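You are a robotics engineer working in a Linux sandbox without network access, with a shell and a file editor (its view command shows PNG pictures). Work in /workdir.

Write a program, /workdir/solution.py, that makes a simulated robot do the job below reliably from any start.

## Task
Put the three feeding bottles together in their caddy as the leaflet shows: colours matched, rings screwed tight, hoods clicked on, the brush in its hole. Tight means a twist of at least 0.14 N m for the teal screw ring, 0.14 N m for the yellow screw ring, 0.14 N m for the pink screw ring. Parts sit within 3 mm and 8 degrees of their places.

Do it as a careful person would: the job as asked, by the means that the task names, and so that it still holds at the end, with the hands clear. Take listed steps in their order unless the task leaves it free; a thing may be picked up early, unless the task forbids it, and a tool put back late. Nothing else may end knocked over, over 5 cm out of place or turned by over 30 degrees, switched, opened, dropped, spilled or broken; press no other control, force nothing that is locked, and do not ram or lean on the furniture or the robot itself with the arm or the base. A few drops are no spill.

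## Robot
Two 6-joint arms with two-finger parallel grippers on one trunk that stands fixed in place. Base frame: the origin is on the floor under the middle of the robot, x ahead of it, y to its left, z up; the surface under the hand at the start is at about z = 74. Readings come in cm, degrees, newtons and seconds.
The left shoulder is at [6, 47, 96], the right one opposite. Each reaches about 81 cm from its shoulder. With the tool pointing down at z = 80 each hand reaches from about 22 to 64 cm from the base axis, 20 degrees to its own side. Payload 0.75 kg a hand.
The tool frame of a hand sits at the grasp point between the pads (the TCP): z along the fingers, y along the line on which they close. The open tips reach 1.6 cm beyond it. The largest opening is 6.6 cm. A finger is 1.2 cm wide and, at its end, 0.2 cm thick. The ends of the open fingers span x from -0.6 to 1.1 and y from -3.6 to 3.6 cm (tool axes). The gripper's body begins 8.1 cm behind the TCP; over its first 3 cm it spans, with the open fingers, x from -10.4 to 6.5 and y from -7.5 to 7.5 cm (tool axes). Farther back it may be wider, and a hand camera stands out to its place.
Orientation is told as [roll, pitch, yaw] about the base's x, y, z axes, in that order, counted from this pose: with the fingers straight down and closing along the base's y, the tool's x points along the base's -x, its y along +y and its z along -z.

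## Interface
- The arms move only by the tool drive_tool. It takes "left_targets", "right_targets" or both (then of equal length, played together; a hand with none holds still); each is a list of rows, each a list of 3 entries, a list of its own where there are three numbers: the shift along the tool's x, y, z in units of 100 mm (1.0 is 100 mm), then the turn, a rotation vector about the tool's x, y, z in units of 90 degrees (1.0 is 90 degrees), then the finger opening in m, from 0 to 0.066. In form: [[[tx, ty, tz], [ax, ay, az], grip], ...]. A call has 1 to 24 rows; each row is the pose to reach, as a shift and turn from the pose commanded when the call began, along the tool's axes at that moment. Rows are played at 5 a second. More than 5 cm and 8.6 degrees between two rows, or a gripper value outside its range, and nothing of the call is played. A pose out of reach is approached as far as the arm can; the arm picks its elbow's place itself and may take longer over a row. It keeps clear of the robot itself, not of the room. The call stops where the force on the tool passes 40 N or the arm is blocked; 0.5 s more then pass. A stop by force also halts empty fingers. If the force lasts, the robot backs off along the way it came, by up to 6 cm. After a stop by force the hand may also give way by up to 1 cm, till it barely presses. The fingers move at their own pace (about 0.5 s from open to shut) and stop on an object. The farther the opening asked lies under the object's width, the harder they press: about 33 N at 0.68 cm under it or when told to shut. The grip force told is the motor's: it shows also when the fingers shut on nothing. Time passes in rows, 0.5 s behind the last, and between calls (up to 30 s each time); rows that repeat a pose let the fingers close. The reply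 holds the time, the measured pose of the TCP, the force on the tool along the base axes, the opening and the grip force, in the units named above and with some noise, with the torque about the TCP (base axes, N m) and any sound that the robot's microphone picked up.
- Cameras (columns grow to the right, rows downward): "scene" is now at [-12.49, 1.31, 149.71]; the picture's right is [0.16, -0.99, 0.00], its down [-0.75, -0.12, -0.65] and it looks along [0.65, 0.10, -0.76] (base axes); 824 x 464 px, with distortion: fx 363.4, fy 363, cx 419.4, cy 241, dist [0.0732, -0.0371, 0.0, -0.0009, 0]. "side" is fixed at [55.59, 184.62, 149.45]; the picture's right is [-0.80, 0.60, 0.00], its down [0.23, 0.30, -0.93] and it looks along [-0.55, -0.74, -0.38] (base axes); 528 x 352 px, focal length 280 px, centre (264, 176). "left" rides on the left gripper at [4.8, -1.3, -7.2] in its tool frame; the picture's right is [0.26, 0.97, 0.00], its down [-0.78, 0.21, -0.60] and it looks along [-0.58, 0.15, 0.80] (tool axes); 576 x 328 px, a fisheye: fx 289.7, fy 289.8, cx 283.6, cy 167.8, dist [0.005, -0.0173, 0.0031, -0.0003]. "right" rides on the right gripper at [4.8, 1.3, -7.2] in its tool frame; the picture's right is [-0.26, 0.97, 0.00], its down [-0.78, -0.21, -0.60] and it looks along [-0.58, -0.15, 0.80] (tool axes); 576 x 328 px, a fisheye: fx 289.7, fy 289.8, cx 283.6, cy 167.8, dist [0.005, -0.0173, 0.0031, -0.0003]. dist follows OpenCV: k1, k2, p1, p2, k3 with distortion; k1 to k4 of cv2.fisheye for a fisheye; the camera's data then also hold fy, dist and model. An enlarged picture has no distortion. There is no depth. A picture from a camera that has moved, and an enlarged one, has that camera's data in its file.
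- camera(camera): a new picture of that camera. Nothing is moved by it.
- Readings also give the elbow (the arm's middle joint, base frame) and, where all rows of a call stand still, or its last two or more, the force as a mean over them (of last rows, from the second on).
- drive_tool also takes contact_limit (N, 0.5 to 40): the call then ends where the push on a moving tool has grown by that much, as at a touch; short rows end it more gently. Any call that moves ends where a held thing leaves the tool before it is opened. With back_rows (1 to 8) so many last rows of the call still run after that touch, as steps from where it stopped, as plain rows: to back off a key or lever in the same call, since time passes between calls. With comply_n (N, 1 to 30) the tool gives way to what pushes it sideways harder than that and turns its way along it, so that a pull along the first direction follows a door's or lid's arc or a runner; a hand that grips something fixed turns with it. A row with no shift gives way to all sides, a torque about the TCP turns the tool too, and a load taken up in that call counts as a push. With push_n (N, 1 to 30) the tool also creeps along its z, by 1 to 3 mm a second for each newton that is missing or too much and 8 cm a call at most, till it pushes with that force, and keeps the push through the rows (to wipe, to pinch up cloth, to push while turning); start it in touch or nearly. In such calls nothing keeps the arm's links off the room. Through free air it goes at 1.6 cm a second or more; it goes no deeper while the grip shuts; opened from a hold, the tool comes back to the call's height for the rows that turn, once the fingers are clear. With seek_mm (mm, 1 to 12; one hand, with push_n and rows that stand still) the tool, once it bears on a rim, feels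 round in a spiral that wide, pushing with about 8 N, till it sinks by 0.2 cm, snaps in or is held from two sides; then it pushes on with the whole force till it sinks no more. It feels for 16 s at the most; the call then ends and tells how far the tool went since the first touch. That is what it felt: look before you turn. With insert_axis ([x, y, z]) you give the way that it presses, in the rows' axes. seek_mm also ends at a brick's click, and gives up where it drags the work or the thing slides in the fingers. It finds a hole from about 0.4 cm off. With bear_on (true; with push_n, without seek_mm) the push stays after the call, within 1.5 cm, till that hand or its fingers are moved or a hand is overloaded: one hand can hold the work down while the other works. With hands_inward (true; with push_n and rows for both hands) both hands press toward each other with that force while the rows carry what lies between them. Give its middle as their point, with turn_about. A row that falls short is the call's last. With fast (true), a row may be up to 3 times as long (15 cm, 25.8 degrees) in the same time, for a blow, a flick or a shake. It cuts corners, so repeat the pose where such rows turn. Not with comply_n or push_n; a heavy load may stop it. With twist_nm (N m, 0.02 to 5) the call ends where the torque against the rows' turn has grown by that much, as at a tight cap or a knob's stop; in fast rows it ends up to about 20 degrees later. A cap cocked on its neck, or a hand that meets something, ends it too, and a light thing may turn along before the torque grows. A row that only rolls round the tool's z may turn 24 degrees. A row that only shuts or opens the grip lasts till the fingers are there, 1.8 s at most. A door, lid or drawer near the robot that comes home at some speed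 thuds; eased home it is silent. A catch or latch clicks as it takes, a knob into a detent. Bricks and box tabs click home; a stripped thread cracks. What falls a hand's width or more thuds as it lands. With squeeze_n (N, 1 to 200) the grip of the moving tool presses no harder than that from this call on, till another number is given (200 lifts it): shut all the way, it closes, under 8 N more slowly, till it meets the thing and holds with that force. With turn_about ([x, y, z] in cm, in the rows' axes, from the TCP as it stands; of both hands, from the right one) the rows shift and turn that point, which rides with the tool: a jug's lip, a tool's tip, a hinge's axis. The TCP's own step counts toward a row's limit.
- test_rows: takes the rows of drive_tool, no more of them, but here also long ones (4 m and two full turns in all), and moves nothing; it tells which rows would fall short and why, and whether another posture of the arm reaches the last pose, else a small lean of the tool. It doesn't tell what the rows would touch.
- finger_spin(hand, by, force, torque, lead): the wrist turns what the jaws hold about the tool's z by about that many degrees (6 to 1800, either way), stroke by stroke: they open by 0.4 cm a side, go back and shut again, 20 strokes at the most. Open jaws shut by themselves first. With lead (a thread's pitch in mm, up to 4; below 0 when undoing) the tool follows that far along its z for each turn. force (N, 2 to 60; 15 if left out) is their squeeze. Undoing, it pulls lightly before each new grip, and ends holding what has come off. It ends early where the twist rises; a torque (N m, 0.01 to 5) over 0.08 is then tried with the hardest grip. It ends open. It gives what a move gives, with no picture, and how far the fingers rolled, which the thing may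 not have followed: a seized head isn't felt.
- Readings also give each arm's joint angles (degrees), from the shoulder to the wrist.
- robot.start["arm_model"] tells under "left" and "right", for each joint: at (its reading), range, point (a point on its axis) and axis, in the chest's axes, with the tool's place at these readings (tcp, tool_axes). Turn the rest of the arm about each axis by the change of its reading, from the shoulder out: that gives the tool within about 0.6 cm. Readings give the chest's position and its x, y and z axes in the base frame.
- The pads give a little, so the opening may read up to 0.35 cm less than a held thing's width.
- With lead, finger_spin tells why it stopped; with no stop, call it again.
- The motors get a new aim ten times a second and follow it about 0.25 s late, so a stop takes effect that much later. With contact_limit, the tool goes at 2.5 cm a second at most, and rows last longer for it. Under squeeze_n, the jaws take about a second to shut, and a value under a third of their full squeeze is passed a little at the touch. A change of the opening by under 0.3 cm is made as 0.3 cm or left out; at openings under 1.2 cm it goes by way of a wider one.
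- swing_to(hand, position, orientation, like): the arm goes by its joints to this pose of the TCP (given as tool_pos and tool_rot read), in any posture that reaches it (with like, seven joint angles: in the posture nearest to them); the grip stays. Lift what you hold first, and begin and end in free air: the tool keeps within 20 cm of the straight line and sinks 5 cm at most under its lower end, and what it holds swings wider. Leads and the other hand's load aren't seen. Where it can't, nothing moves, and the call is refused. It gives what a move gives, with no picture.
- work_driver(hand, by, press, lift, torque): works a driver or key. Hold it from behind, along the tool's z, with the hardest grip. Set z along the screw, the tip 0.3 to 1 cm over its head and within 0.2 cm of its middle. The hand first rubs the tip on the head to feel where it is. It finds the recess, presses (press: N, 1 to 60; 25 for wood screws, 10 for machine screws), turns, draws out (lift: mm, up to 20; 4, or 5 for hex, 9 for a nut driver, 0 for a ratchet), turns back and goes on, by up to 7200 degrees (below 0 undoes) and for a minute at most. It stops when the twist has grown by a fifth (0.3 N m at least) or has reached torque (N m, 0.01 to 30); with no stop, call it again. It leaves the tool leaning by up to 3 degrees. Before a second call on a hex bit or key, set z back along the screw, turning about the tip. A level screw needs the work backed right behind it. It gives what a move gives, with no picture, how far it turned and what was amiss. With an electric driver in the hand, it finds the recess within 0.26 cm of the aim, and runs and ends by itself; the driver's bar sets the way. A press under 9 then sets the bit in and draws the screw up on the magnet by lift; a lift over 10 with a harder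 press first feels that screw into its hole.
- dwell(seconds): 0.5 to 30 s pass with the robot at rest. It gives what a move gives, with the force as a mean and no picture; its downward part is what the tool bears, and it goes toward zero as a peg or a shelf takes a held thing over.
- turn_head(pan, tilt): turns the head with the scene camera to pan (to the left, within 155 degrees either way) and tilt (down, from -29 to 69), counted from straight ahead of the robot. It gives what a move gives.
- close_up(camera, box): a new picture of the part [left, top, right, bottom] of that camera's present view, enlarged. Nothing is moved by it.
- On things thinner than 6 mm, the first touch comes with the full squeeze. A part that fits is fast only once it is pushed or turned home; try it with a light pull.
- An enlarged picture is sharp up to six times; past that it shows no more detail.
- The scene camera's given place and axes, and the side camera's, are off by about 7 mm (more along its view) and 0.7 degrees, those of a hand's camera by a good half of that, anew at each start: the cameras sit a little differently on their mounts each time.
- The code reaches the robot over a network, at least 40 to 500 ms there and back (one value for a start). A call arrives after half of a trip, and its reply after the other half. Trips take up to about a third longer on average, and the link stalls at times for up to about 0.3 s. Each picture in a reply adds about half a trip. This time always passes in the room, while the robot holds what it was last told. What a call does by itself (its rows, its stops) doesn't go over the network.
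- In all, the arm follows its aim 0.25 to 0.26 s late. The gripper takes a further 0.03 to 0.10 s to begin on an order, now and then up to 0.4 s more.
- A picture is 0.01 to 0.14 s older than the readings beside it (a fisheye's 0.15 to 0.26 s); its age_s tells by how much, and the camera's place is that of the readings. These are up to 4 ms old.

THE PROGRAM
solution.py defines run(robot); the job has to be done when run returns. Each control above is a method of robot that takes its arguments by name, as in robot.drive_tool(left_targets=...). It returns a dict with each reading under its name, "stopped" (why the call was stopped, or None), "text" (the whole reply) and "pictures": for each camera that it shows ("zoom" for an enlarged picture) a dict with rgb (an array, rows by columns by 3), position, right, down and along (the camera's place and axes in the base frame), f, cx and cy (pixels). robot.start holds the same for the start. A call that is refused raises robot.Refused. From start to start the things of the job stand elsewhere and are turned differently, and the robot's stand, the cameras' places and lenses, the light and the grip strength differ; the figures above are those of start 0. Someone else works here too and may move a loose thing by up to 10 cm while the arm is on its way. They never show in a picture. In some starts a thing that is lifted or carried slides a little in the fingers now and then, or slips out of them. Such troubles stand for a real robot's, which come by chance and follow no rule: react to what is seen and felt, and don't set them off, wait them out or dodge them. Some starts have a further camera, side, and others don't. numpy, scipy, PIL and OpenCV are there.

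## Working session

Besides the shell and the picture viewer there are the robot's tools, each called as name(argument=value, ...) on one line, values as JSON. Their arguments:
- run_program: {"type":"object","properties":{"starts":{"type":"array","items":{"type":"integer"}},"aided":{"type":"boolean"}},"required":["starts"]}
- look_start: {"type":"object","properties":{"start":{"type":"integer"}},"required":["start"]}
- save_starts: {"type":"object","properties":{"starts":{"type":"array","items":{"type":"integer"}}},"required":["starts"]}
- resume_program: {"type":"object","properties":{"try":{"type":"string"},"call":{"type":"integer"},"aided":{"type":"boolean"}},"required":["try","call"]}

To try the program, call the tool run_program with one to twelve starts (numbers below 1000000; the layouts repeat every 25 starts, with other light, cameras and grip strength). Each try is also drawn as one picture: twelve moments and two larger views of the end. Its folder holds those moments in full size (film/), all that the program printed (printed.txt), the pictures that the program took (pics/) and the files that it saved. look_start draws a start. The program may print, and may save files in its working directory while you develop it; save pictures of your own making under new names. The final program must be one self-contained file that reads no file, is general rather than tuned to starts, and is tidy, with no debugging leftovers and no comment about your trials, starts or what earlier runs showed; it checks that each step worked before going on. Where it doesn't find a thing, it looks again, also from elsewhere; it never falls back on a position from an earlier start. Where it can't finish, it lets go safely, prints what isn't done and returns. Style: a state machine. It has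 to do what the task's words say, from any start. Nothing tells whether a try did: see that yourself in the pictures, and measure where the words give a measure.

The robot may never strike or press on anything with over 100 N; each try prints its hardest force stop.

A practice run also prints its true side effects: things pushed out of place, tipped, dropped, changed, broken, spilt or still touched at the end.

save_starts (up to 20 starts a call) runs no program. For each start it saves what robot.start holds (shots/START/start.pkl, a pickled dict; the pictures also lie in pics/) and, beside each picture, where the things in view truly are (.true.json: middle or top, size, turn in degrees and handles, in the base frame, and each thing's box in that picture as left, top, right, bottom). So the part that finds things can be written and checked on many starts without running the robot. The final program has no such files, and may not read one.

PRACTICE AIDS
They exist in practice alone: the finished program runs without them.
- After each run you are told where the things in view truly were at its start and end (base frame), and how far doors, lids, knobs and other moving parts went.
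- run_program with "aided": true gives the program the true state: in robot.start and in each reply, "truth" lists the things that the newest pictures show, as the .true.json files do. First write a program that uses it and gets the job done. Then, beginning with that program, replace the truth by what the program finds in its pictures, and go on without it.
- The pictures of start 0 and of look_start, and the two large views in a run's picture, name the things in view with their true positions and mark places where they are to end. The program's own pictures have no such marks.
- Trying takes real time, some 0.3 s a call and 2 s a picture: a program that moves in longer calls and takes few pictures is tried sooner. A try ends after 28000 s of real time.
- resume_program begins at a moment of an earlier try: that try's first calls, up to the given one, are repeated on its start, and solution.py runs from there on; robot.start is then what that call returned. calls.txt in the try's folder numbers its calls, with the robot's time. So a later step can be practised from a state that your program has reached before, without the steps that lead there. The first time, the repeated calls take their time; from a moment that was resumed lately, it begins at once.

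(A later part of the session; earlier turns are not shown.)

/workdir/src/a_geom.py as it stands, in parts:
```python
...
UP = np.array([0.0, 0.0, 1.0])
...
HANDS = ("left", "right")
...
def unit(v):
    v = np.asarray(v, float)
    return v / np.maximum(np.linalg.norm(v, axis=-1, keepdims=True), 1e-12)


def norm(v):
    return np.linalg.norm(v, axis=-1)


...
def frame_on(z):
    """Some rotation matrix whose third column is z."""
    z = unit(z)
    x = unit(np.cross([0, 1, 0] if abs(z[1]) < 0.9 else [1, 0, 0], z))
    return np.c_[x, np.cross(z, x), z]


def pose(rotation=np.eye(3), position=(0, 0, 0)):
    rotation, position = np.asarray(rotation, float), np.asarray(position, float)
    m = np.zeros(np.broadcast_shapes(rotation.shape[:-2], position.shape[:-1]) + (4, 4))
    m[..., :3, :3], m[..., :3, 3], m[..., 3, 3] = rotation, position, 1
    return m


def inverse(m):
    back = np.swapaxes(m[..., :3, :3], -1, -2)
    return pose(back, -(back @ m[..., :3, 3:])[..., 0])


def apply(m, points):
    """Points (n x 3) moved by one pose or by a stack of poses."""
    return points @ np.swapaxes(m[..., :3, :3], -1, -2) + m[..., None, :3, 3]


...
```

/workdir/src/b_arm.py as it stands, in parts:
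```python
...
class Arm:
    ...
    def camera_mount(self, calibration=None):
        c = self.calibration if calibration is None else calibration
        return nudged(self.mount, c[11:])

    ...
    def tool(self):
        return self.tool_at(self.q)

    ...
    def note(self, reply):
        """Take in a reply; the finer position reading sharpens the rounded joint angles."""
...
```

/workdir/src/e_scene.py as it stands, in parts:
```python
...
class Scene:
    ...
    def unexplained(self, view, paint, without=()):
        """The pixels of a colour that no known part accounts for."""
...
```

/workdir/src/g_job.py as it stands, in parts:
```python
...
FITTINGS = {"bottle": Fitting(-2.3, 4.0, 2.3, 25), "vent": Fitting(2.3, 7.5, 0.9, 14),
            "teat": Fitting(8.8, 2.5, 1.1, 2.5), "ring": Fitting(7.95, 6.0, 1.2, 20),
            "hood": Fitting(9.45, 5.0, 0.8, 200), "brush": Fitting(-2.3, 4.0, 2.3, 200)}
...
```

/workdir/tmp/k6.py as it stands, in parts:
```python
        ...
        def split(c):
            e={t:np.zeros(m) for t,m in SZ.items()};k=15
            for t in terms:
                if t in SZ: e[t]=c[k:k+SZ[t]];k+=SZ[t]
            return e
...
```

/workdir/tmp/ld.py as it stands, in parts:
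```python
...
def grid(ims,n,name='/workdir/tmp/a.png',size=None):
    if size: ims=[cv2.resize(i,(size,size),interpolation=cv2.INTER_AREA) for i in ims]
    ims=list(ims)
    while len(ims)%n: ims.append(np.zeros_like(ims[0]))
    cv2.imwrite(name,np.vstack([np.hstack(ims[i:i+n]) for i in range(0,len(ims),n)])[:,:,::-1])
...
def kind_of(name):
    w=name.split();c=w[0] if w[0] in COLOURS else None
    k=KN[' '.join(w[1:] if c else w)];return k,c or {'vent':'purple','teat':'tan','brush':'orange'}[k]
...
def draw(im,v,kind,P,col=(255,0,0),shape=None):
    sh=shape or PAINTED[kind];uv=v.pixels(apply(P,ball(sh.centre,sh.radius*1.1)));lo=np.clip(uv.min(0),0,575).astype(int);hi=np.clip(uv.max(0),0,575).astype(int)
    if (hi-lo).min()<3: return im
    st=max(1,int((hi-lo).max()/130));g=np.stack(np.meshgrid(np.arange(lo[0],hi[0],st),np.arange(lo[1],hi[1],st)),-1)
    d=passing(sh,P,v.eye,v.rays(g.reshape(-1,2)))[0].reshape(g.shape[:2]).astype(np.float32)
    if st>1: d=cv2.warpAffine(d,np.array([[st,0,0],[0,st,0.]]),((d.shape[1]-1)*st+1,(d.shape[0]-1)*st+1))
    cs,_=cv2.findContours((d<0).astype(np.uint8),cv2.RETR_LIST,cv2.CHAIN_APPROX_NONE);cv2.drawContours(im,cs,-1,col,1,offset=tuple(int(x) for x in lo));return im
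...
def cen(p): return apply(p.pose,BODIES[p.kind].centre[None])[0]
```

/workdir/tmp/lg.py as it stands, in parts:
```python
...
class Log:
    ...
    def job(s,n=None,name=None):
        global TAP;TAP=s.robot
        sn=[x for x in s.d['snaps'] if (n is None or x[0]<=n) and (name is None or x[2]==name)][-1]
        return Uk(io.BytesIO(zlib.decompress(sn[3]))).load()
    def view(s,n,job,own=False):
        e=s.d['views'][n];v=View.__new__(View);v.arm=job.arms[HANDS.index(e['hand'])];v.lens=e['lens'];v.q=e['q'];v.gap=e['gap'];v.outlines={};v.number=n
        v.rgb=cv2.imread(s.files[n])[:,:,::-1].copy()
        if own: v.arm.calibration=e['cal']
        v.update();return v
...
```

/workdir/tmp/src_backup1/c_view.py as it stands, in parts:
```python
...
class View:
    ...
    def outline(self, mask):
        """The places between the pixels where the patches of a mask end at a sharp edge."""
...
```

```bash
cd /workdir/tmp && export OMP_NUM_THREADS=1 OPENBLAS_NUM_THREADS=1 && cat > t21.py <<'EOF'
from lg import *
def thing(r,name):
    t=[t for t in r.get('truth',[]) if t['name']==name]; return t[0] if t else None
for st in sys.argv[2:]:
    L=Log(sys.argv[1],st);ring=None
    for line in L.d['notes']:
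        n=int(line[1:].split()[0]);w=line.split('] ',1)[1]
        if w.startswith('STATE screw'): ring=w.split()[2];tot=0;last=None;out=[]
        if w.startswith('screw '): hd=w
        if w.startswith('stroke'):
            def rel(n):
                r=L.calls[n][3];a,b=thing(r,ring+' screw ring'),thing(r,ring+' feeding bottle')
                return None if not(a and b) else a['yaw']-b['yaw']
            if last is None: last=rel(n-1)
            x=rel(n)
            if x is not None and last is not None: tot+=(last-x+20)%360-20;last=x
            ww=w.split();out.append(f"{tot:.0f}:{ww[5]}/{w.split('defl [')[1].split(']')[0].split()[-1]}/{w.split('off [')[1].split(']')[0].split()[-1]}")
        if w.startswith('screwed'): print(st,ring,hd,w,'\n   ',' '.join(out))
EOF
python3 t21.py 18 0 1 3; grep -h "SETBACK" -B6 ../runs/018_start[123]/notes.txt | grep -v STATE | cut -c1-170
```

```text
0 teal screw left 0 0 25 screwed 1 True 
    20:0.03/-0.34/-0.06 138:0.05/-0.34/-0.04 256:0.02/-0.14/-0.14 375:0.07/-0.14/-0.11 494:0.03/-0.44/-0.12 611:0.14/-0.84/-0.04 615:0.21/-1.24/0.01 615:0.15/-0.84/-0.23 615:0.13/-0.74/-0.07 622:0.15/-1.04/-0.07 622:0.2/-1.04/-0.08 622:0.22/-1.04/-0.78
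0 yellow screw left 20 0 20 screwed 2 True 
    0:0.02/0.34/-0.06 94:0.04/0.3/-0.14 186:0.07/0.27/-0.22 281:0.04/0.43/-0.18 377:0.1/0.4/-0.16 469:0.06/0.16/-0.12 564:0.12/0.73/-0.18 626:0.17/-0.31/-0.45 625:0.22/-0.53/-0.12 625:0.21/-0.13/-0.42 626:0.18/-0.43/-0.14 625:0.14/-0.03/-0.14 626:0.19/-0.93/-0.79 625:0.27/-0.43/-0.45 625:0.16/-0.53/-0.3 625:0.25/-0.53/-0.63
0 pink screw right 10 0 25 screwed 0 True 
    20:0.07/0.4/-0.24 138:0.08/0.53/-0.19 258:0.06/0.35/-0.24 378:-0.04/0.38/-0.13 498:0.06/0.2/-0.18 616:0.16/1.03/-0.22 619:0.16/1.35/-0.08 620:0.13/1.05/-0.17 620:0.13/0.75/-0.05 627:0.17/1.15/-0.1 627:0.16/1.25/-0.11 627:0.14/1.15/-0.16
1 teal screw left 20 0 25 screwed 0 True 
    19:0.09/-0.16/-0.07 139:0.08/0.28/-0.33 257:0.1/0.03/-0.39 378:0.09/0.47/-0.26 495:0.08/0.32/-0.19 608:0.05/0.27/-0.84 623:0.16/-0.39/-1.01 622:0.15/0.01/-0.62 623:0.14/-0.49/-0.22 622:0.19/-0.19/-0.88 623:0.2/-0.29/-0.74 623:0.16/-0.39/-0.46
1 yellow screw left 30 0 16 screwed 1 True 
    74:0.07/-0.03/-0.05 151:0.1/0.53/-0.28 226:0.1/0.49/-0.13 302:0.07/0.04/-0.17 377:0.08/0.6/-0.27 454:0.07/0.36/-0.22 528:0.1/0.82/-0.23 602:0.1/0.57/-0.42 679:0.08/0.43/-0.14 721:0.22/0.29/-0.62 720:0.17/-0.04/-1.03 720:0.15/0.46/-0.59 720:0.24/-0.24/-0.88 721:0.19/-0.14/-0.42 720:0.16/-0.24/-1.04 720:0.27/-0.04/-0.72 720:0.25/-0.14/-0.58 721:0.2/-0.44/-0.6 721:0.32/-0.14/-1.61 721:0.23/-0.34/-0.65
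1 pink screw right 40 0 15 screwed 2 True 
    70:0.12/0.01/-0.18 142:0.1/-0.44/-0.14 212:0.09/-0.38/-0.23 281:0.07/-0.33/-0.23 349:0.11/-1.17/-0.23 416:0.12/-1.42/-0.37 485:0.09/-0.46/-0.17 553:0.09/-0.91/-0.34 621:0.08/-1.05/-0.37 689:0.1/-0.7/-0.24 720:0.22/-0.25/-0.14 719:0.28/-0.03/-0.24 720:0.17/-0.13/-0.2 720:0.19/-0.03/-0.16 719:0.17/-0.13/-0.29 719:0.33/-0.03/-0.07
3 yellow screw left 30 0 16 screwed 1 True 
    74:0.11/0.11/0.32 150:0.09/0.27/0.09 224:0.09/-0.08/0.44 297:0.12/0.58/-0.08 372:0.1/0.54/-0.2 447:0.09/0.79/-0.06 520:0.08/1.05/-0.23 595:0.06/0.51/-0.01 668:0.1/0.97/-0.14 720:0.2/0.22/0.17 720:0.17/0.2/-0.65 720:0.09/0.1/-0.44 720:0.23/0.4/-0.56 720:0.14/0.4/-0.27 719:0.32/-0.1/-0.53 719:0.19/0.2/-0.55 720:0.22/-0.6/-1.35 720:0.19/0.4/-0.08 720:0.27/-0.6/-1.43 720:0.25/0.2/-0.32
3 pink screw right 40 0 15 screwed 1 True 
    70:0.08/-0.12/0.06 138:0.14/-0.56/-0.08 206:0.1/-0.41/-0.15 274:0.07/-0.25/-0.14 343:0.11/-0.7/-0.24 411:0.15/-0.34/-0.14 480:0.09/-0.49/-0.12 552:0.11/-0.53/-0.01 622:0.14/-0.58/-0.17 693:0.11/-0.22/-0. 720:0.18/0.03/-0.46 720:0.23/-0.05/0.15 720:0.22/-0.05/-0.05 720:0.2/0.15/-0.03 720:-0.11/0.15/-0.22 720:-0.09/0.05/-0.22 720:0.32/0.35/-0.12 720:0.2/0.35/0.12 720:0.24/0.05/-0.41 720:0.26/-0.05/-0.15 720:0.22/0.05/-0.14
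[383 628s] follow tan teat [38.09  0.85 75.04] [-0.02 -0.03  1.  ] moved [-0.01 -0.13 -0.01] share 0.98 cover 0.99 sight 1.00
[386 633s] follow tan teat [38.1   0.88 75.11] [-0.01  0.01  1.  ] moved [0.02 0.12 0.06] share 0.93 cover 0.97 sight 1.00
[389 636s] follow tan teat [38.1   0.88 75.1 ] [-0.02  0.01  1.  ] moved [-0. -0. -0.] share 0.93 cover 0.98 sight 1.00
[393 642s] gripped 3.57 of 2.96 miss 0.05 [-0.02 -0.05 -0.37]
[393 642s] SETBACK the fingers missed the tan teat
--
[1220 2083s] in place? yellow hood [ 0.06  0.08 -0.02] across 0.11 tilt 2.0 share 0.48 cover 0.82 sight 2.00
[1220 2083s] in place? pink hood [-0.02  0.03  0.  ] across 0.04 tilt 1.2 share 0.60 cover 0.90 sight 1.98
[1220 2083s] move orange brush right 35 0 1.2 hole 2 [57.95 -8.4  75.7 ]
[1225 2095s] follow orange brush [42.65 -8.61 74.95] [0.03 0.02 1.  ] moved [-0.4  -0.34  0.06] share 0.33 cover 0.48 sight 1.00
[1225 2095s] SETBACK the orange brush is not where it was
--
[318 561s] peck 1.5 miss 0.06 lag 0.20 [ 0.26 -0.17  1.7 ] [-1.7, -2.7, 2.2]
[319 563s] peck -0.3 miss 0.06 lag 1.07 [ 0.97 -0.27  1.07] [2.5, -1.6, 8.0]
[324 568s] peck 1.5 miss 0.06 lag 0.08 [-0.04 -0.03  1.58] [-4.0, -4.8, 3.1]
[325 570s] peck -0.3 miss 0.06 lag 0.78 [ 0.72 -0.23  0.78] [-1.1, -4.3, 8.3]
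[334 580s] peck 1.5 miss 0.16 lag 0.34 [ 0.08 -0.07  1.84] [-3.7, -6.2, 4.8]
[335 582s] peck -0.3 miss 0.16 lag 1.16 [0.86 0.05 1.16] [0.4, -3.4, 8.9]
[336 583s] SETBACK the yellow bottle does not go into its place
--
[445 728s] peck -0.3 miss 0.11 lag 0.35 [-0.09  0.42  0.35] [-9.6, -5.1, 7.6]
[448 732s] peck 1.5 miss 0.05 lag 1.10 [0.32 0.05 2.6 ] [-9.8, -6.8, 9.2]
[457 741s] peck 1.5 miss 0.16 lag 0.97 [0.42 0.1  2.47] [-8.1, -3.3, 6.7]
[466 751s] peck 1.5 miss 0.28 lag 0.24 [ 0.19 -0.12  1.74] [-12.2, -5.1, 1.4]
[467 753s] peck -0.3 miss 0.28 lag 0.38 [0.34 0.01 0.38] [-14.5, -7.6, 7.2]
[476 762s] peck 1.5 miss 0.09 lag 1.08 [0.21 0.18 2.58] [-9.1, -4.9, 8.5]
[477 763s] SETBACK the yellow bottle does not go into its place
--
[580 930s] follow purple vent [43.82 28.82 74.1 ] [-0. -0.  1.] moved [-0.11 -0.03  0.03] share 0.74 cover 0.95 sight 1.00
[583 935s] follow purple vent [43.81 28.92 74.07] [ 0. -0.  1.] moved [ 0.    0.1  -0.03] share 0.74 cover 0.93 sight 1.00
[586 938s] follow purple vent [43.81 28.93 74.06] [ 0. -0.  1.] moved [ 0.    0.01 -0.01] share 0.74 cover 0.97 sight 1.00
[593 948s] gripped 0.0 of 2.1 miss 0.09 [ 0.06  0.16 -0.2 ]
[593 948s] SETBACK the fingers missed the purple vent
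--
[755 1231s] peck 0.3 miss 0.05 lag 0.42 [0.11 0.27 0.72] [1.8, 3.0, 8.3]
[764 1240s] peck 0.3 miss 0.09 lag 0.05 [0.   0.09 0.35] [4.0, 3.0, 7.1]
[765 1241s] peck -0.3 miss 0.09 lag 0.33 [0.08 0.18 0.33] [0.9, 2.0, 9.0]
[769 1246s] in place? tan teat [0. 0. 0.] across 0.00 tilt 0.0 share 0.00 cover 0.00 sight 1.00
[772 1253s] in place? tan teat [-0.12  0.07  0.5 ] across 0.52 tilt 0.9 share 0.09 cover 0.00 sight 2.00
[772 1253s] SETBACK the tan teat does not sit in its place
--
[828 1356s] follow tan teat [ 30.7  -13.36  74.71] [-0.34 -0.01  0.94] moved [-0.27 -0.23  0.22] share 0.88 cover 0.98 sight 1.00
[831 1362s] follow tan teat [ 30.66 -13.24  74.63] [-0.34  0.    0.94] moved [-0.05  0.13 -0.09] share 0.85 cover 0.99 sight 1.00
[834 1366s] follow tan teat [ 30.66 -13.26  74.64] [-0.35  0.01  0.94] moved [-0.01 -0.01  0.01] share 0.82 cover 0.99 sight 1.00
[837 1371s] gripped 3.32 of 2.96 miss 0.08 [-0.13  0.03 -0.2 ]
[839 1374s] SETBACK the right arm was stopped: stopped in row 4 (right hand): the held thing left the tool; the commanded pose is now the measured one
[842 1378s] in hand [1.35 0.   1.92] [-0.43  0.   -0.9 ] moved [0.38 0.   0.04] 0.5 share 0.12 cover 0.51 gap 0.68
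[844 1382s] SETBACK the right arm was stopped: stopped in row 11 (right hand): the held thing left the tool; the commanded pose is now the measured one
--
[366 668s] follow tan teat [ 56.43 -17.73  75.16] [-0.04 -0.01  1.  ] moved [-0.03  0.01 -0.01] share 0.99 cover 0.99 sight 1.00
[369 675s] follow tan teat [ 56.44 -17.73  75.21] [-0.01 -0.    1.  ] moved [0.06 0.01 0.05] share 0.92 cover 0.98 sight 1.00
[372 678s] follow tan teat [ 56.43 -17.73  75.21] [-0.01 -0.    1.  ] moved [-0.01  0.   -0.  ] share 0.87 cover 0.94 sight 1.00
[377 689s] gripped 3.59 of 2.96 miss 0.05 [ 0.09 -0.08 -0.1 ]
[377 689s] SETBACK the fingers missed the tan teat
--
[398 737s] follow tan teat [ 56.64 -17.56  75.16] [-0.  0.  1.] moved [ 0.03  0.05 -0.02] share 0.98 cover 0.99 sight 1.00
[401 743s] follow tan teat [ 56.62 -17.58  75.24] [-0.  0.  1.] moved [-0.02 -0.02  0.08] share 0.93 cover 0.98 sight 1.00
[404 746s] follow tan teat [ 56.62 -17.58  75.23] [-0. -0.  1.] moved [ 0.01  0.   -0.01] share 0.87 cover 0.97 sight 1.00
[408 752s] gripped 3.55 of 2.96 miss 0.10 [ 0.03 -0.04 -0.13]
[408 752s] SETBACK the fingers missed the tan teat
--
[676 1134s] follow teal ring [ 68.29 -10.46  75.26] [0.   0.01 1.  ] moved [0.11 0.11 0.05] share 0.79 cover 0.96 sight 0.94
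[679 1139s] follow teal ring [ 68.25 -10.61  75.29] [-0.01  0.    1.  ] moved [-0.06 -0.15  0.03] share 0.74 cover 0.97 sight 0.91
[682 1143s] follow teal ring [ 68.25 -10.61  75.28] [-0.01 -0.    1.  ] moved [-0.   -0.01 -0.01] share 0.70 cover 0.99 sight 0.90
[687 1150s] gripped 4.99 of 4.4 miss 0.07 [ 0.09  0.01 -0.07]
[687 1150s] SETBACK the fingers missed the teal ring
--
[708 1198s] follow teal ring [ 68.39 -10.22  75.25] [-0.01 -0.01  1.  ] moved [ 0.09  0.24 -0.15] share 0.79 cover 0.97 sight 1.00
[711 1205s] follow teal ring [ 68.37 -10.41  75.29] [-0.01 -0.01  1.  ] moved [-0.03 -0.19  0.03] share 0.68 cover 0.97 sight 0.91
[714 1208s] follow teal ring [ 68.38 -10.41  75.27] [-0.02 -0.01  1.  ] moved [ 0.    0.   -0.01] share 0.61 cover 0.95 sight 0.94
[718 1215s] gripped 0.0 of 4.4 miss 0.07 [0.07 0.05 0.06]
[718 1215s] SETBACK the fingers missed the teal ring
```

```bash
cd /workdir/tmp && export OMP_NUM_THREADS=1 OPENBLAS_NUM_THREADS=1 && cat > ih.py <<'EOF'
from lg import *
# usage: ih.py run cols size start:n ...   in-hand pictures with logged fit and edge points
ims=[]
for a in sys.argv[4:]:
    st,n=a.split(':');n=int(n);L=Log(sys.argv[1],st)
    j=L.job(n-1);v=L.view(n,j);p=j.part
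    w=[l for l in L.d['notes'] if l.startswith(f'[{n} ') and 'in hand' in l][0]
    pos,ax=[np.array(x.split(),float) for x in re.findall(r'\[([-\d\. ]+)\]',w)[:2]]
    p.pose=v.tool@pose(frame_on(ax),pos)
    im=v.rgb.copy();m=j.scene.unexplained(v,p.paint,[p]);o=v.outline(m).astype(int);im[o[:,1],o[:,0]]=(0,255,0)
    draw(im,v,p.kind,p.pose);im=np.ascontiguousarray(im[::-1,::-1]);cv2.putText(im,a,(5,30),0,1,(0,0,255),2);ims.append(im)
grid(ims,int(sys.argv[2]),size=int(sys.argv[3]))
EOF
python3 ih.py 18 4 400 0:400 0:536 0:666 0:676 0:839 0:843 0:977 0:981 0:1047 0:1078 0:1121 0:1124; grep -v STATE ../runs/018_start2/notes.txt | cut -c1-170 | sed -n '14,34p'
```

```text
[186 370s] follow teal bottle [35.82 30.63 74.1 ] [-0.    0.01  1.  ] moved [-0.02  0.03  0.02] share 0.70 cover 0.92 sight 1.00
[191 377s] gripped 5.27 of 5.4 miss 0.03 [-0.07  0.05  0.11]
[194 379s] in hand [ 3.98 -0.04  5.78] [-0.58  0.01 -0.82] moved [-0.05 -0.04  0.29] 0.8 share 0.80 cover 0.97 gap 5.27
[198 391s] in hand [ 3.98 -0.07  5.68] [-0.57  0.01 -0.82] moved [-0.01 -0.02 -0.1 ] 0.4 share 0.86 cover 0.98 gap 5.27
[202 396s] peck 1.5 miss 0.03 lag -0.03 [ 0.01 -0.03  1.47] [3.3, -1.2, 2.1]
[203 397s] peck -0.3 miss 0.03 lag -0.07 [ 0.07 -0.15 -0.07] [0.3, 0.3, 5.0]
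[207 403s] in place? teal bottle [ 0.12 -0.16 -0.07] across 0.11 tilt 0.4 share 0.48 cover 0.98 sight 0.65
[207 403s] move yellow bottle left 120 0 5.4 hole None [ 35.95 -13.53  77.72]
[210 413s] follow yellow bottle [67.6  24.82 76.68] [ 1.   -0.04  0.  ] moved [ 0.07 -0.19  0.  ] share 0.92 cover 0.95 sight 1.00
[213 419s] follow yellow bottle [67.53 24.96 76.76] [ 1.   -0.04  0.  ] moved [-0.07  0.15  0.08] share 0.72 cover 0.95 sight 1.00
[216 422s] follow yellow bottle [67.53 24.97 76.76] [ 1.   -0.04  0.  ] moved [-0.    0.01  0.  ] share 0.67 cover 0.82 sight 1.00
[222 430s] gripped 5.27 of 5.4 miss 0.16 [ 0.06 -0.1   0.06]
[225 432s] in hand [ 3.5  -0.06 -1.46] [-0.84  0.02  0.54] moved [-0.1  -0.06  0.07] 2.9 share 0.90 cover 0.83 gap 5.27
[229 442s] in hand [ 3.49 -0.08 -1.55] [-0.84  0.02  0.54] moved [-0.   -0.01 -0.09] 0.1 share 0.78 cover 0.81 gap 5.27
[233 447s] peck -0.3 miss 0.05 lag 0.03 [ 0.02 -0.01  0.03] [-5.8, 11.1, 4.1]
[237 452s] follow yellow bottle [ 36.3  -12.9   77.78] [ 0.86 -0.51 -0.05] moved [ 0.31  0.61 -0.09] share 0.92 cover 0.95 sight 1.00
[237 452s] move yellow bottle right 65 0 5.4 hole 1 [53.64 -8.24 75.72]
[242 467s] follow yellow bottle [ 36.31 -12.87  77.63] [ 0.86 -0.51 -0.01] moved [ 0.02  0.05 -0.06] share 0.89 cover 0.99 sight 1.00
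[245 472s] follow yellow bottle [ 36.29 -12.89  77.62] [ 0.86 -0.5  -0.  ] moved [-0.02 -0.02  0.01] share 0.80 cover 0.93 sight 1.00
[248 475s] follow yellow bottle [ 36.3  -12.89  77.57] [ 0.86 -0.5   0.01] moved [ 0.01 -0.   -0.02] share 0.82 cover 0.93 sight 1.00
[255 483s] gripped 5.18 of 5.4 miss 0.23 [ 0.26 -0.01  0.17]
```

View /workdir/tmp/a.png

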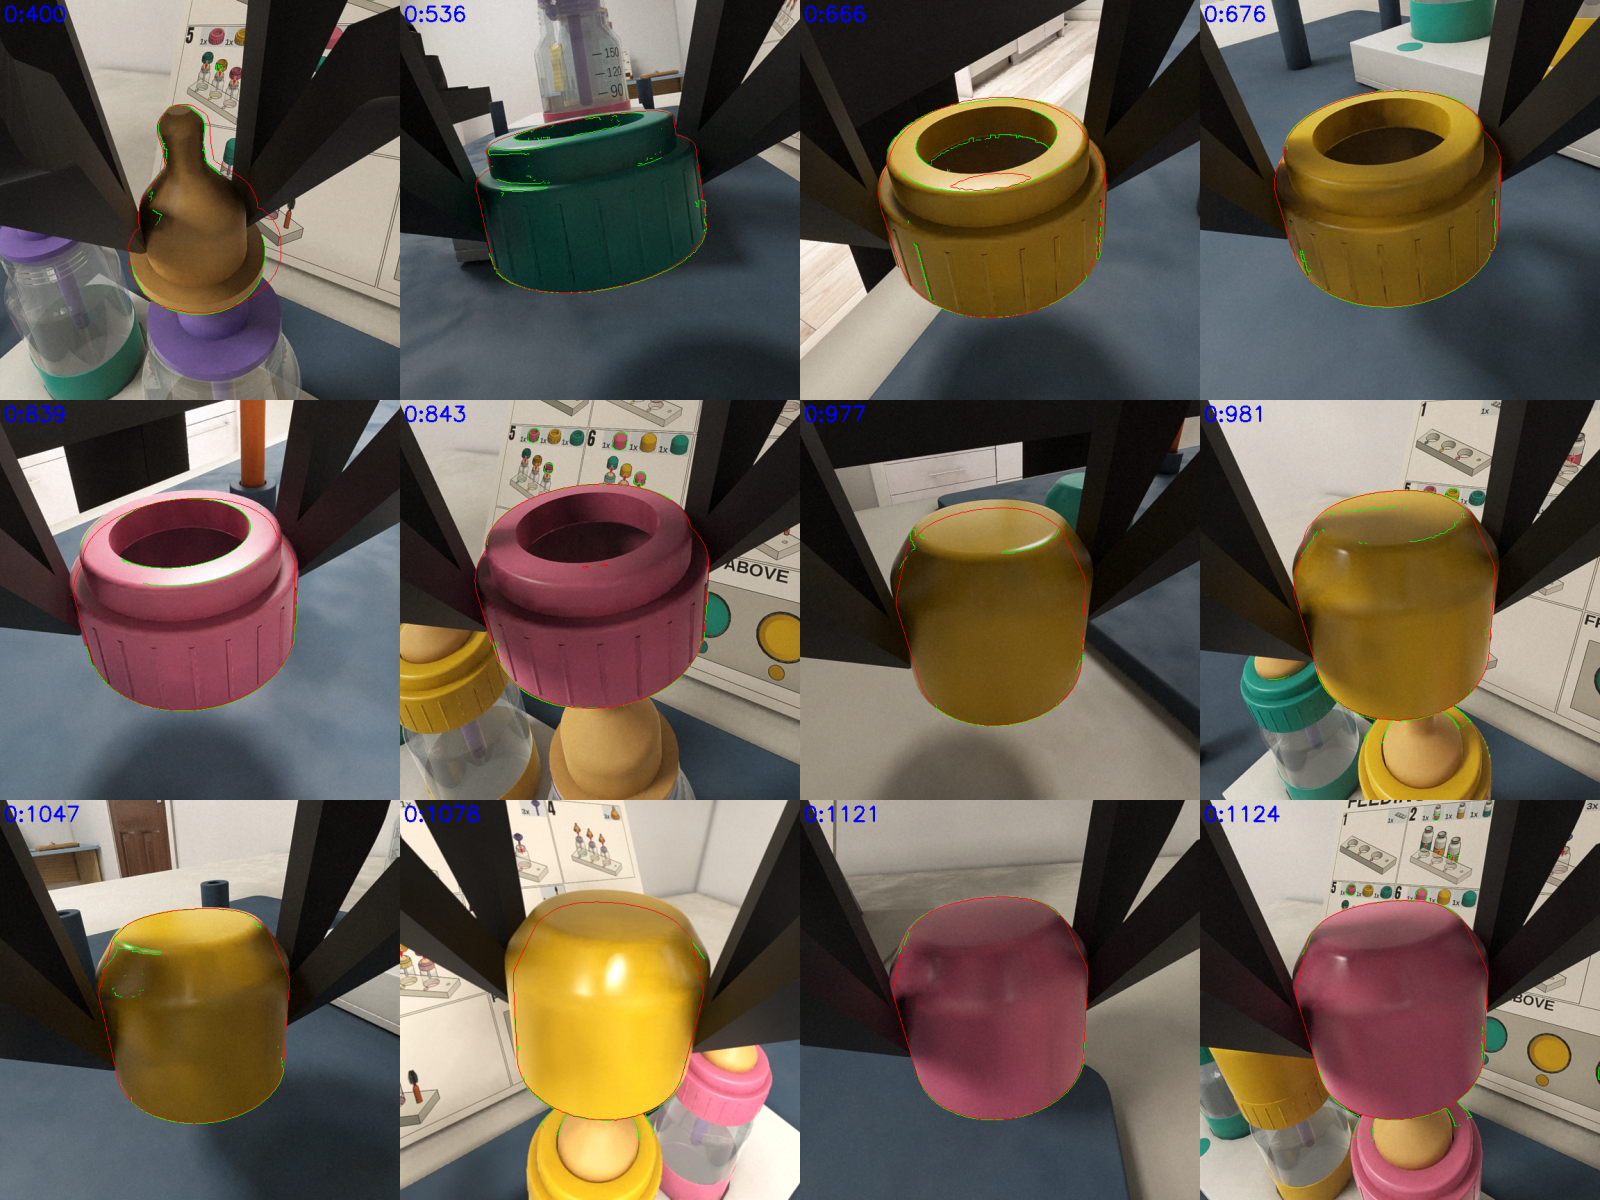

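```bash
cd /workdir/tmp && export OMP_NUM_THREADS=1 OPENBLAS_NUM_THREADS=1 && cat >> lg.py <<'EOF'
def things(r,kind=None,paint=None):
    return [t for t in r.get('truth',[]) if t['name'].split()[-1] in ('bottle','tube','teat','ring','hood','brush') and (kind is None or kind_of(t['name'])[0]==kind) and (paint is None or kind_of(t['name'])[1]==paint)]
def nearest(r,kind,paint,p):
    T=things(r,kind,paint); return min(T,key=lambda t:norm(t['centre']-p)) if T else None
def offset(L):
    j=L.job(name='choose');b=[t for c in L.d['log'][:150] for t in things(c[3],'brush')][0]['centre']
    return np.array([b[0]+15,b[1]+14.8,78])-j.scene.frame[:3,3]
def noted(L,key):
    for line in L.d['notes']:
        w=line.split('] ',1)[1]
        if w.startswith(key): yield int(line[1:].split()[0]),w
EOF
cat > t22.py <<'EOF'
from lg import *
for st in sys.argv[2:]:
    L=Log(sys.argv[1],st);off=offset(L);print(st,'offset',off)
    last=None;out=''
    for n,w in noted(L,'peck'):
        j=L.job(n-1);p=j.part
        if j.hole is None: continue
        h=float(w.split()[1]);lag=float(w.split()[5])
        S=[s for s in L.d['snaps'] if s[0]<n][-1][0]
        first=h>0 or FITTINGS[p.kind].entry<=1
        if S!=last: print(out);out=f'{n} {p} {j.arm.name[0]}{j.hold.slant}{"r" if j.hold.roll else ""}';last=S
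        if first:
            r=L.calls[n-1][3];seat=j.place[:3,3]+off
            t=nearest(r,p.kind,p.paint,seat+5*UP)
            b=nearest(r,'bottle',None,seat) if p.kind not in('bottle','brush') else None
            c=np.array(b['centre']) if b else seat
            ah=unit((j.place[:3,3]-(j.arm.tool@j.arm.camera_mount())[:3,3])*[1,1,0]);e=t['centre']-c
            out+=f' | {e@ah:.2f} {e@np.cross(UP,ah):.2f} t{t["tilt"]} ->'
        out+=f' {lag:.1f}'
    print(out)
EOF
python3 t22.py 18 0 1 2 3 | cut -c1-330
```

```text
0 offset [ 0.26 -0.2  -0.05]

207 teal bottle l35 | -0.10 0.06 t1 -> 0.2 -0.0
236 yellow bottle l25 | -0.15 0.13 t0 -> 0.1 -0.0
272 pink bottle l45 | -0.04 0.00 t1 -> -0.2 0.2
310 purple vent r45 | -0.07 -0.07 t1 -> -0.0
343 purple vent l45r | 0.09 0.20 t2 -> -0.0
371 purple vent l35 | -0.14 0.15 t0 -> 0.0
404 tan teat r25 | -0.08 0.06 t2 -> 0.8 | 0.14 0.01 t2 -> 0.7 | -0.29 0.12 t1 -> 0.7 | -0.10 0.35 t1 -> 0.6 | -0.06 -0.08 t1 -> 0.3 -0.1
453 tan teat l25 | 0.05 -0.08 t2 -> 0.4 | 0.14 -0.03 t1 -> 0.1 -0.1
495 tan teat l35 | -0.15 -0.13 t5 -> 0.7 | 0.00 0.00 t2 -> 0.4 | -0.22 -0.06 t8 -> 0.3 0.6 | -0.55 0.31 t17 -> 0.2 0.2
544 teal ring r45 | -0.14 0.03 t1 -> 0.1 -0.1
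710 yellow ring r25 | 0.07 -0.07 t1 -> 0.1 0.0
855 pink ring r25 | 0.02 -0.14 t1 -> 0.2 0.3
987 yellow hood r25 | 0.06 0.22 t1 -> 0.7 | 0.35 0.09 t3 -> 0.6 | -0.22 0.06 t4 -> 0.8 | -0.09 0.35 t5 -> 0.3 | 0.08 -0.21 t6 -> 0.6 | 0.63 0.11 t5 -> 0.5 | -0.28 -0.02 t7 -> 0.9 | 0.30 -0.27 t7 -> 0.4 | -0.10 0.49 t7 -> 0.9 | 0.48 0.38 t7 -> 0.7 | -0.06 -0.22 t7 -> 0.8
1083 yellow hood l25 | -0.35 0.09 t3 -> 0.2
1128 pink hood r25 | -0.02 0.14 t1 -> 0.5 | 0.20 0.10 t1 -> 0.6 | -0.28 -0.04 t3 -> 0.2
1 offset [ 0.24  0.2  -0.08]

200 teal bottle l35 | -0.13 0.05 t1 -> 0.1 -0.1
233 yellow bottle l25 | -0.16 0.12 t1 -> -0.1 -0.1
265 pink bottle l55 | -0.10 -0.09 t1 -> -0.1 0.1
303 purple vent l35 | 0.05 0.13 t1 -> -0.0
336 purple vent l45 | -0.09 -0.05 t1 -> -0.1
368 purple vent l45 | -0.20 0.10 t0 -> 0.0
425 tan teat r45 | -0.31 0.07 t7 -> 0.7 | -0.17 0.10 t3 -> 0.4 | -0.58 -0.00 t3 -> 0.5 | -0.70 0.18 t14 -> 0.7 | -0.60 -0.23 t11 -> 0.3 0.1
472 tan teat l35 | -0.04 -0.14 t7 -> 0.3 0.5 | -0.09 -0.05 t2 -> -0.1 -0.2
504 tan teat l25 | -0.22 0.01 t2 -> 0.4 | 0.04 -0.09 t2 -> 0.4 | -0.31 -0.03 t5 -> 0.3 0.5 | -0.40 0.15 t12 -> 0.5 | -0.36 -0.16 t11 -> 0.7 | 0.05 0.13 t12 -> 0.7 | -0.81 -0.14 t10 -> 0.3 0.3
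611 teal ring l25 | -0.14 0.04 t0 -> 0.1 -0.1
740 yellow ring l35 | -0.09 -0.04 t1 -> 0.1 -0.2
907 pink ring r35 | -0.07 -0.31 t1 -> 0.7 | 0.16 -0.33 t1 -> 0.7 | -0.27 -0.07 t3 -> 0.2 0.0
1112 teal hood l25 | -0.14 0.27 t1 -> 0.1
1156 yellow hood r55 | -0.17 0.11 t1 -> 0.8 | 0.28 0.06 t1 -> 0.1
1204 pink hood r35 | -0.19 -0.12 t1 -> 0.1
1269 orange brush r35 | -0.17 -0.14 t1 -> 0.1 -0.0
2 offset [-0.14  0.04 -0.02]

202 teal bottle l35 | -0.06 0.08 t0 -> -0.0 -0.1
268 yellow bottle r65 | 0.50 0.06 t5 -> 0.1 0.6 | 0.60 0.07 t6 -> 0.1 0.6 | 0.09 0.11 t6 -> 0.7 | 0.37 0.25 t12 -> 0.5 | 0.31 -0.06 t14 -> 0.5 | 0.77 0.29 t15 -> 0.4 | -0.10 -0.01 t15 -> 0.5 | 0.54 -0.34 t18 -> 0.3 1.2 | -0.05 0.40 t29 -> 0.2 1.1 | 0.36 0.35 t35 -> 0.1 0.8 | -0.25 -0.43 t41 -> 0.3 1.2
399 yellow bottle r55 | 0.14 -0.33 t2 -> -0.2 0.4 | 0.37 -0.18 t2 -> -0.4 0.4 | -0.14 -0.18 t3 -> 0.3 0.4 | 0.08 -0.12 t2 -> 0.3 0.4 | 0.02 -0.41 t2 -> 0.1 0.4 | 0.51 0.00 t3 -> -0.0 0.4 | -0.27 -0.35 t3 -> 0.1 0.3 | 0.41 -0.49 t3 -> 1.1 | -0.10 0.02 t2 -> 1.0 | 0.59 0.39 t3 -> 0.2 0.4 | -0.12 -0.59 t3 -> 1.1
533 yellow bottle r35 | 0.00 0.00 t0 -> 0.1 0.0
564 pink bottle r55 | -0.06 -0.20 t1 -> 0.2 0.2
639 purple vent l45 | -0.20 0.11 t0 -> 0.0
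669 purple vent l55 | -0.33 0.15 t1 -> -0.0
705 purple vent r65r | -0.30 -0.09 t3 -> -0.1
748 tan teat r35 | -9.21 -1.54 t112 -> 0.3 0.6 | -9.16 -1.45 t112 -> 0.4 | -9.24 -1.40 t112 -> 0.1 0.3
819 tan teat r25 | -0.31 -0.18 t3 -> 0.1 0.2
890 tan teat l65r | -0.71 -0.59 t4 -> 0.6 | -0.40 -0.19 t4 -> 0.5 | -0.70 0.01 t4 -> 0.6 | -0.61 -0.39 t4 -> 0.4 | -0.51 -0.69 t4 -> 0.3 0.5 | -0.10 0.00 t6 -> -0.0 0.2
3 offset [ 0.19  0.33 -0.16]

179 teal bottle l35 | -0.13 -0.06 t0 -> 0.1 -0.1
212 yellow bottle l65 | -0.30 0.05 t2 -> 0.2 0.1
246 pink bottle l55 | 0.05 0.10 t1 -> 0.3 0.1
288 purple vent l35 | 0.05 0.13 t0 -> 0.0
318 purple vent l35 | -0.14 0.03 t0 -> 0.0
351 purple vent l45 | -0.26 0.18 t0 -> -0.0
457 tan teat r35r | 0.01 0.10 t5 -> 0.5 | 0.33 0.26 t2 -> 0.5 | -0.09 0.11 t2 -> 0.5 | 0.03 0.30 t10 -> 0.6 | 0.20 -0.02 t8 -> 0.1 -0.1
514 tan teat l25 | -0.17 -0.10 t2 -> 0.8 | 0.10 -0.17 t2 -> 0.8 | -0.40 -0.11 t1 -> 0.5 | -0.32 0.16 t3 -> 0.5 | -0.34 -0.42 t6 -> 0.5 | 0.19 -0.13 t1 -> 0.4 | -0.76 -0.08 t2 -> 0.5 | -0.07 -0.50 t12 -> 0.5 | -0.32 0.16 t1 -> 0.0 0.3
600 tan teat l25 | -0.28 -0.12 t3 -> 0.6 | -0.01 -0.22 t2 -> 0.3 0.6 | -0.32 -0.03 t5 -> 0.5 | -0.66 0.26 t16 -> 0.2 0.4 | -0.68 -0.19 t16 -> 0.5 | -0.34 0.29 t14 -> 0.4 | -1.16 0.16 t11 -> 0.3 0.5 | -0.51 -0.33 t24 -> 0.8 | -1.23 0.34 t23 -> 0.2 0.2
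767 yellow ring r55 | -0.15 -0.16 t6 -> -0.1 0.2
962 pink ring r35 | 0.28 -0.30 t1 -> 0.6 | 0.25 -0.16 t3 -> 0.6 | -0.24 -0.20 t3 -> 0.8 | 0.05 0.08 t3 -> 0.1 0.0
```

```bash
cd /workdir/tmp && export OMP_NUM_THREADS=1 OPENBLAS_NUM_THREADS=1 && cat > t23.py <<'EOF'
from lg import *
# true in-hand position of the part, call by call; also sudden moves of other things
for st in sys.argv[2:]:
    L=Log(sys.argv[1],st);off=offset(L);S=L.d['snaps']
    for i,s in enumerate(S):
        if s[2]=='take':
            e=[x[0] for x in S[i+1:] if x[2] in('lower','recover')][0];j=L.job(s[0],'take');p=j.part;a=j.arm
            g=[n for n,w in noted(L,'gripped') if s[0]<n<=e]
            if not g: continue
            rows=[];prev=cen(p)+off
            for n in range(g[0]-1,e+1):
                r=L.calls[n][3]
                if a.name+'_tool_pos' not in r: continue
                a.note(r);guess=prev if not rows else apply(a.tool,rows[-1][1][None])[0]+off
                t=nearest(r,p.kind,p.paint,guess)
                if t: rows.append((n,apply(inverse(a.tool),(t['centre']-off)[None])[0],t['tilt'],a.gap))
            if len(rows)<3: continue
            d=np.array([x[1] for x in rows]);jump=norm(d-d[1]).max()
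            if jump>.35: print(st,p,f'{a.name[0]}{j.hold.slant}',' '.join(f'{n}:{(x-d[1]).round(1)}t{t}g{gp}' for n,x,t,gp in rows))
    last={}
    for c in L.d['log']:
        r=c[3];cur=things(r)
        for t in cur:
            k=t['name'];c0=np.array(t['centre'])
            known=last.setdefault(k,[])
            near=[x for x in known if norm(x[0]-c0)<1.0]
            if near: near[0][0]=c0
            else:
                tools=[np.array(r.get(h+'_tool_pos',[0,0,0])) for h in HANDS]
                if c[0]>150 and min(norm(x-c0) for x in tools)>7.5 and 'left_tool_pos' in r and c0[2]<82: print('   new place',c[0],k,c0,t['tilt'],'hand at',min(norm(x-c0) for x in tools).round(1))
                known.append([c0])
EOF
python3 t23.py 18 0 1 2 3 | cut -c1-420
```

```text
0 teal bottle l35 195:[ 0. -0. -0.]t0g6.59 196:[0. 0. 0.]t0g5.22 197:[-0. -0.  0.]t1g5.22 198:[ 0.1  0.1 -0. ]t1g5.22 200:[-0.2  0.3  0.3]t24g5.22 201:[-0.3  0.2  0.2]t1g5.22 202:[-0.2  0.1  0.2]t1g5.22
0 tan teat l25 441:[-0.1  0.1  0.1]t0g4.77 442:[0. 0. 0.]t0g2.52 443:[ 0.  0. -0.]t0g2.52 444:[0. 0. 0.]t0g2.52 446:[0.  0.4 0.1]t13g2.52 447:[-0.2  0.4  0.2]t3g2.52 448:[-0.2  0.4  0.2]t3g2.52
0 tan teat l35 477:[-0.1 -0.1 -0.1]t0g4.81 478:[0. 0. 0.]t0g2.59 479:[ 0.1 -0.  -0. ]t1g2.59 480:[-0. -0. -0.]t1g2.59 482:[-0.1  0.2  0.3]t25g2.59 483:[-0.2  0.1  0.2]t2g2.59 484:[-0.1  0.1  0.2]t1g2.59 485:[-0.2  0.1  0.3]t1g2.59
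0 yellow hood r25 973:[0.  0.3 0.1]t0g6.59 974:[0. 0. 0.]t0g5.0 975:[-0.  0. -0.]t0g5.0 976:[ 0.  -0.  -0.1]t1g5.0 978:[ 0.1  0.2 -0.2]t11g5.0 979:[ 0.1  0.  -0.2]t3g5.0 980:[ 0.1  0.1 -0.3]t3g5.0 982:[ 0.1  0.1 -0.3]t2g5.0 983:[ 0.1  0.1 -0.3]t2g5.0
0 yellow hood l25 1070:[0.  0.1 0. ]t0g6.59 1071:[0. 0. 0.]t0g4.96 1072:[ 0.  0. -0.]t0g4.96 1073:[0. 0. 0.]t0g4.96 1075:[0.  0.4 0.1]t15g4.96 1076:[-0.1  0.4  0.2]t2g4.96 1077:[-0.1  0.4  0.2]t2g4.96
2 yellow bottle r55 379:[-0.  0.  0.]t90g6.6 380:[0. 0. 0.]t90g5.21 381:[-0. -0.  0.]t90g5.21 382:[-0.1 -0.   0. ]t89g5.21 384:[-0.  -0.1  0.4]t17g5.21 385:[ 0.  -0.1  0.5]t2g5.21 386:[ 0.  -0.1  0.5]t2g5.21 388:[ 0.1 -0.1  0.5]t1g5.21 389:[ 0.1 -0.1  0.5]t1g5.21
2 yellow bottle r35 514:[-0. -0. -0.]t0g6.6 515:[0. 0. 0.]t0g5.24 516:[ 0.  -0.  -0.1]t0g5.24 517:[-0.  -0.1 -0. ]t0g5.24 519:[ 0.  -0.1  0.5]t17g5.24 520:[ 0.1 -0.   0.5]t2g5.24 521:[ 0.1 -0.   0.5]t2g5.24 523:[ 0.1 -0.   0.5]t1g5.24 524:[ 0.  -0.1  0.6]t1g5.24
2 pink bottle r55 550:[-0.  -0.1  0. ]t0g6.6 551:[0. 0. 0.]t0g5.21 552:[ 0. -0.  0.]t0g5.21 553:[-0. -0. -0.]t0g5.21 555:[ 0.2 -0.1  0.1]t21g5.21 556:[ 0.3 -0.1  0.2]t2g5.21 557:[ 0.3 -0.1  0.1]t2g5.21 559:[ 0.4 -0.2  0.2]t1g5.21 560:[ 0.3 -0.1  0.2]t1g5.21
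2 tan teat r35 732:[ 0.4 -0.  -0.2]t0g4.8 733:[0. 0. 0.]t0g3.29 734:[ 0.  0. -0.]t1g3.32 735:[ 0.  0. -0.]t1g3.32 737:[-0.1 -0.   0.1]t6g3.32 738:[-0.1 -0.   0.1]t6g3.32
2 tan teat r25 836:[ 0.  -0.3  0.2]t20g4.77 837:[0. 0. 0.]t22g3.32 838:[ 0.4 -0.1  2.9]t22g1.46 839:[ 0.4 -0.2  2.9]t23g0.84
   new place 742 bottle teat [46.9 -5.9 76.2] 112 hand at 15.9
3 tan teat r35 439:[-0.  -0.1  0.2]t0g4.76 440:[0. 0. 0.]t1g3.08 441:[-0.5  0.2  0.9]t1g2.38 442:[-0.5  0.1  0.9]t1g2.42 444:[-0.6 -0.1  0.8]t52g2.42 445:[-0.4  0.   0.9]t23g2.42 446:[-0.4 -0.   0.9]t2g2.42 447:[-0.3 -0.   0.9]t2g2.42
3 pink ring r35 945:[0.  0.1 0.1]t0g6.59 946:[0. 0. 0.]t0g5.07 947:[-0.  0.  0.]t1g5.07 948:[0.  0.1 0. ]t1g5.07 950:[-0.3  0.2  0.2]t5g5.07 951:[-0.2  0.2  0.1]t1g5.07 952:[-0.3  0.1  0.2]t1g5.07
```

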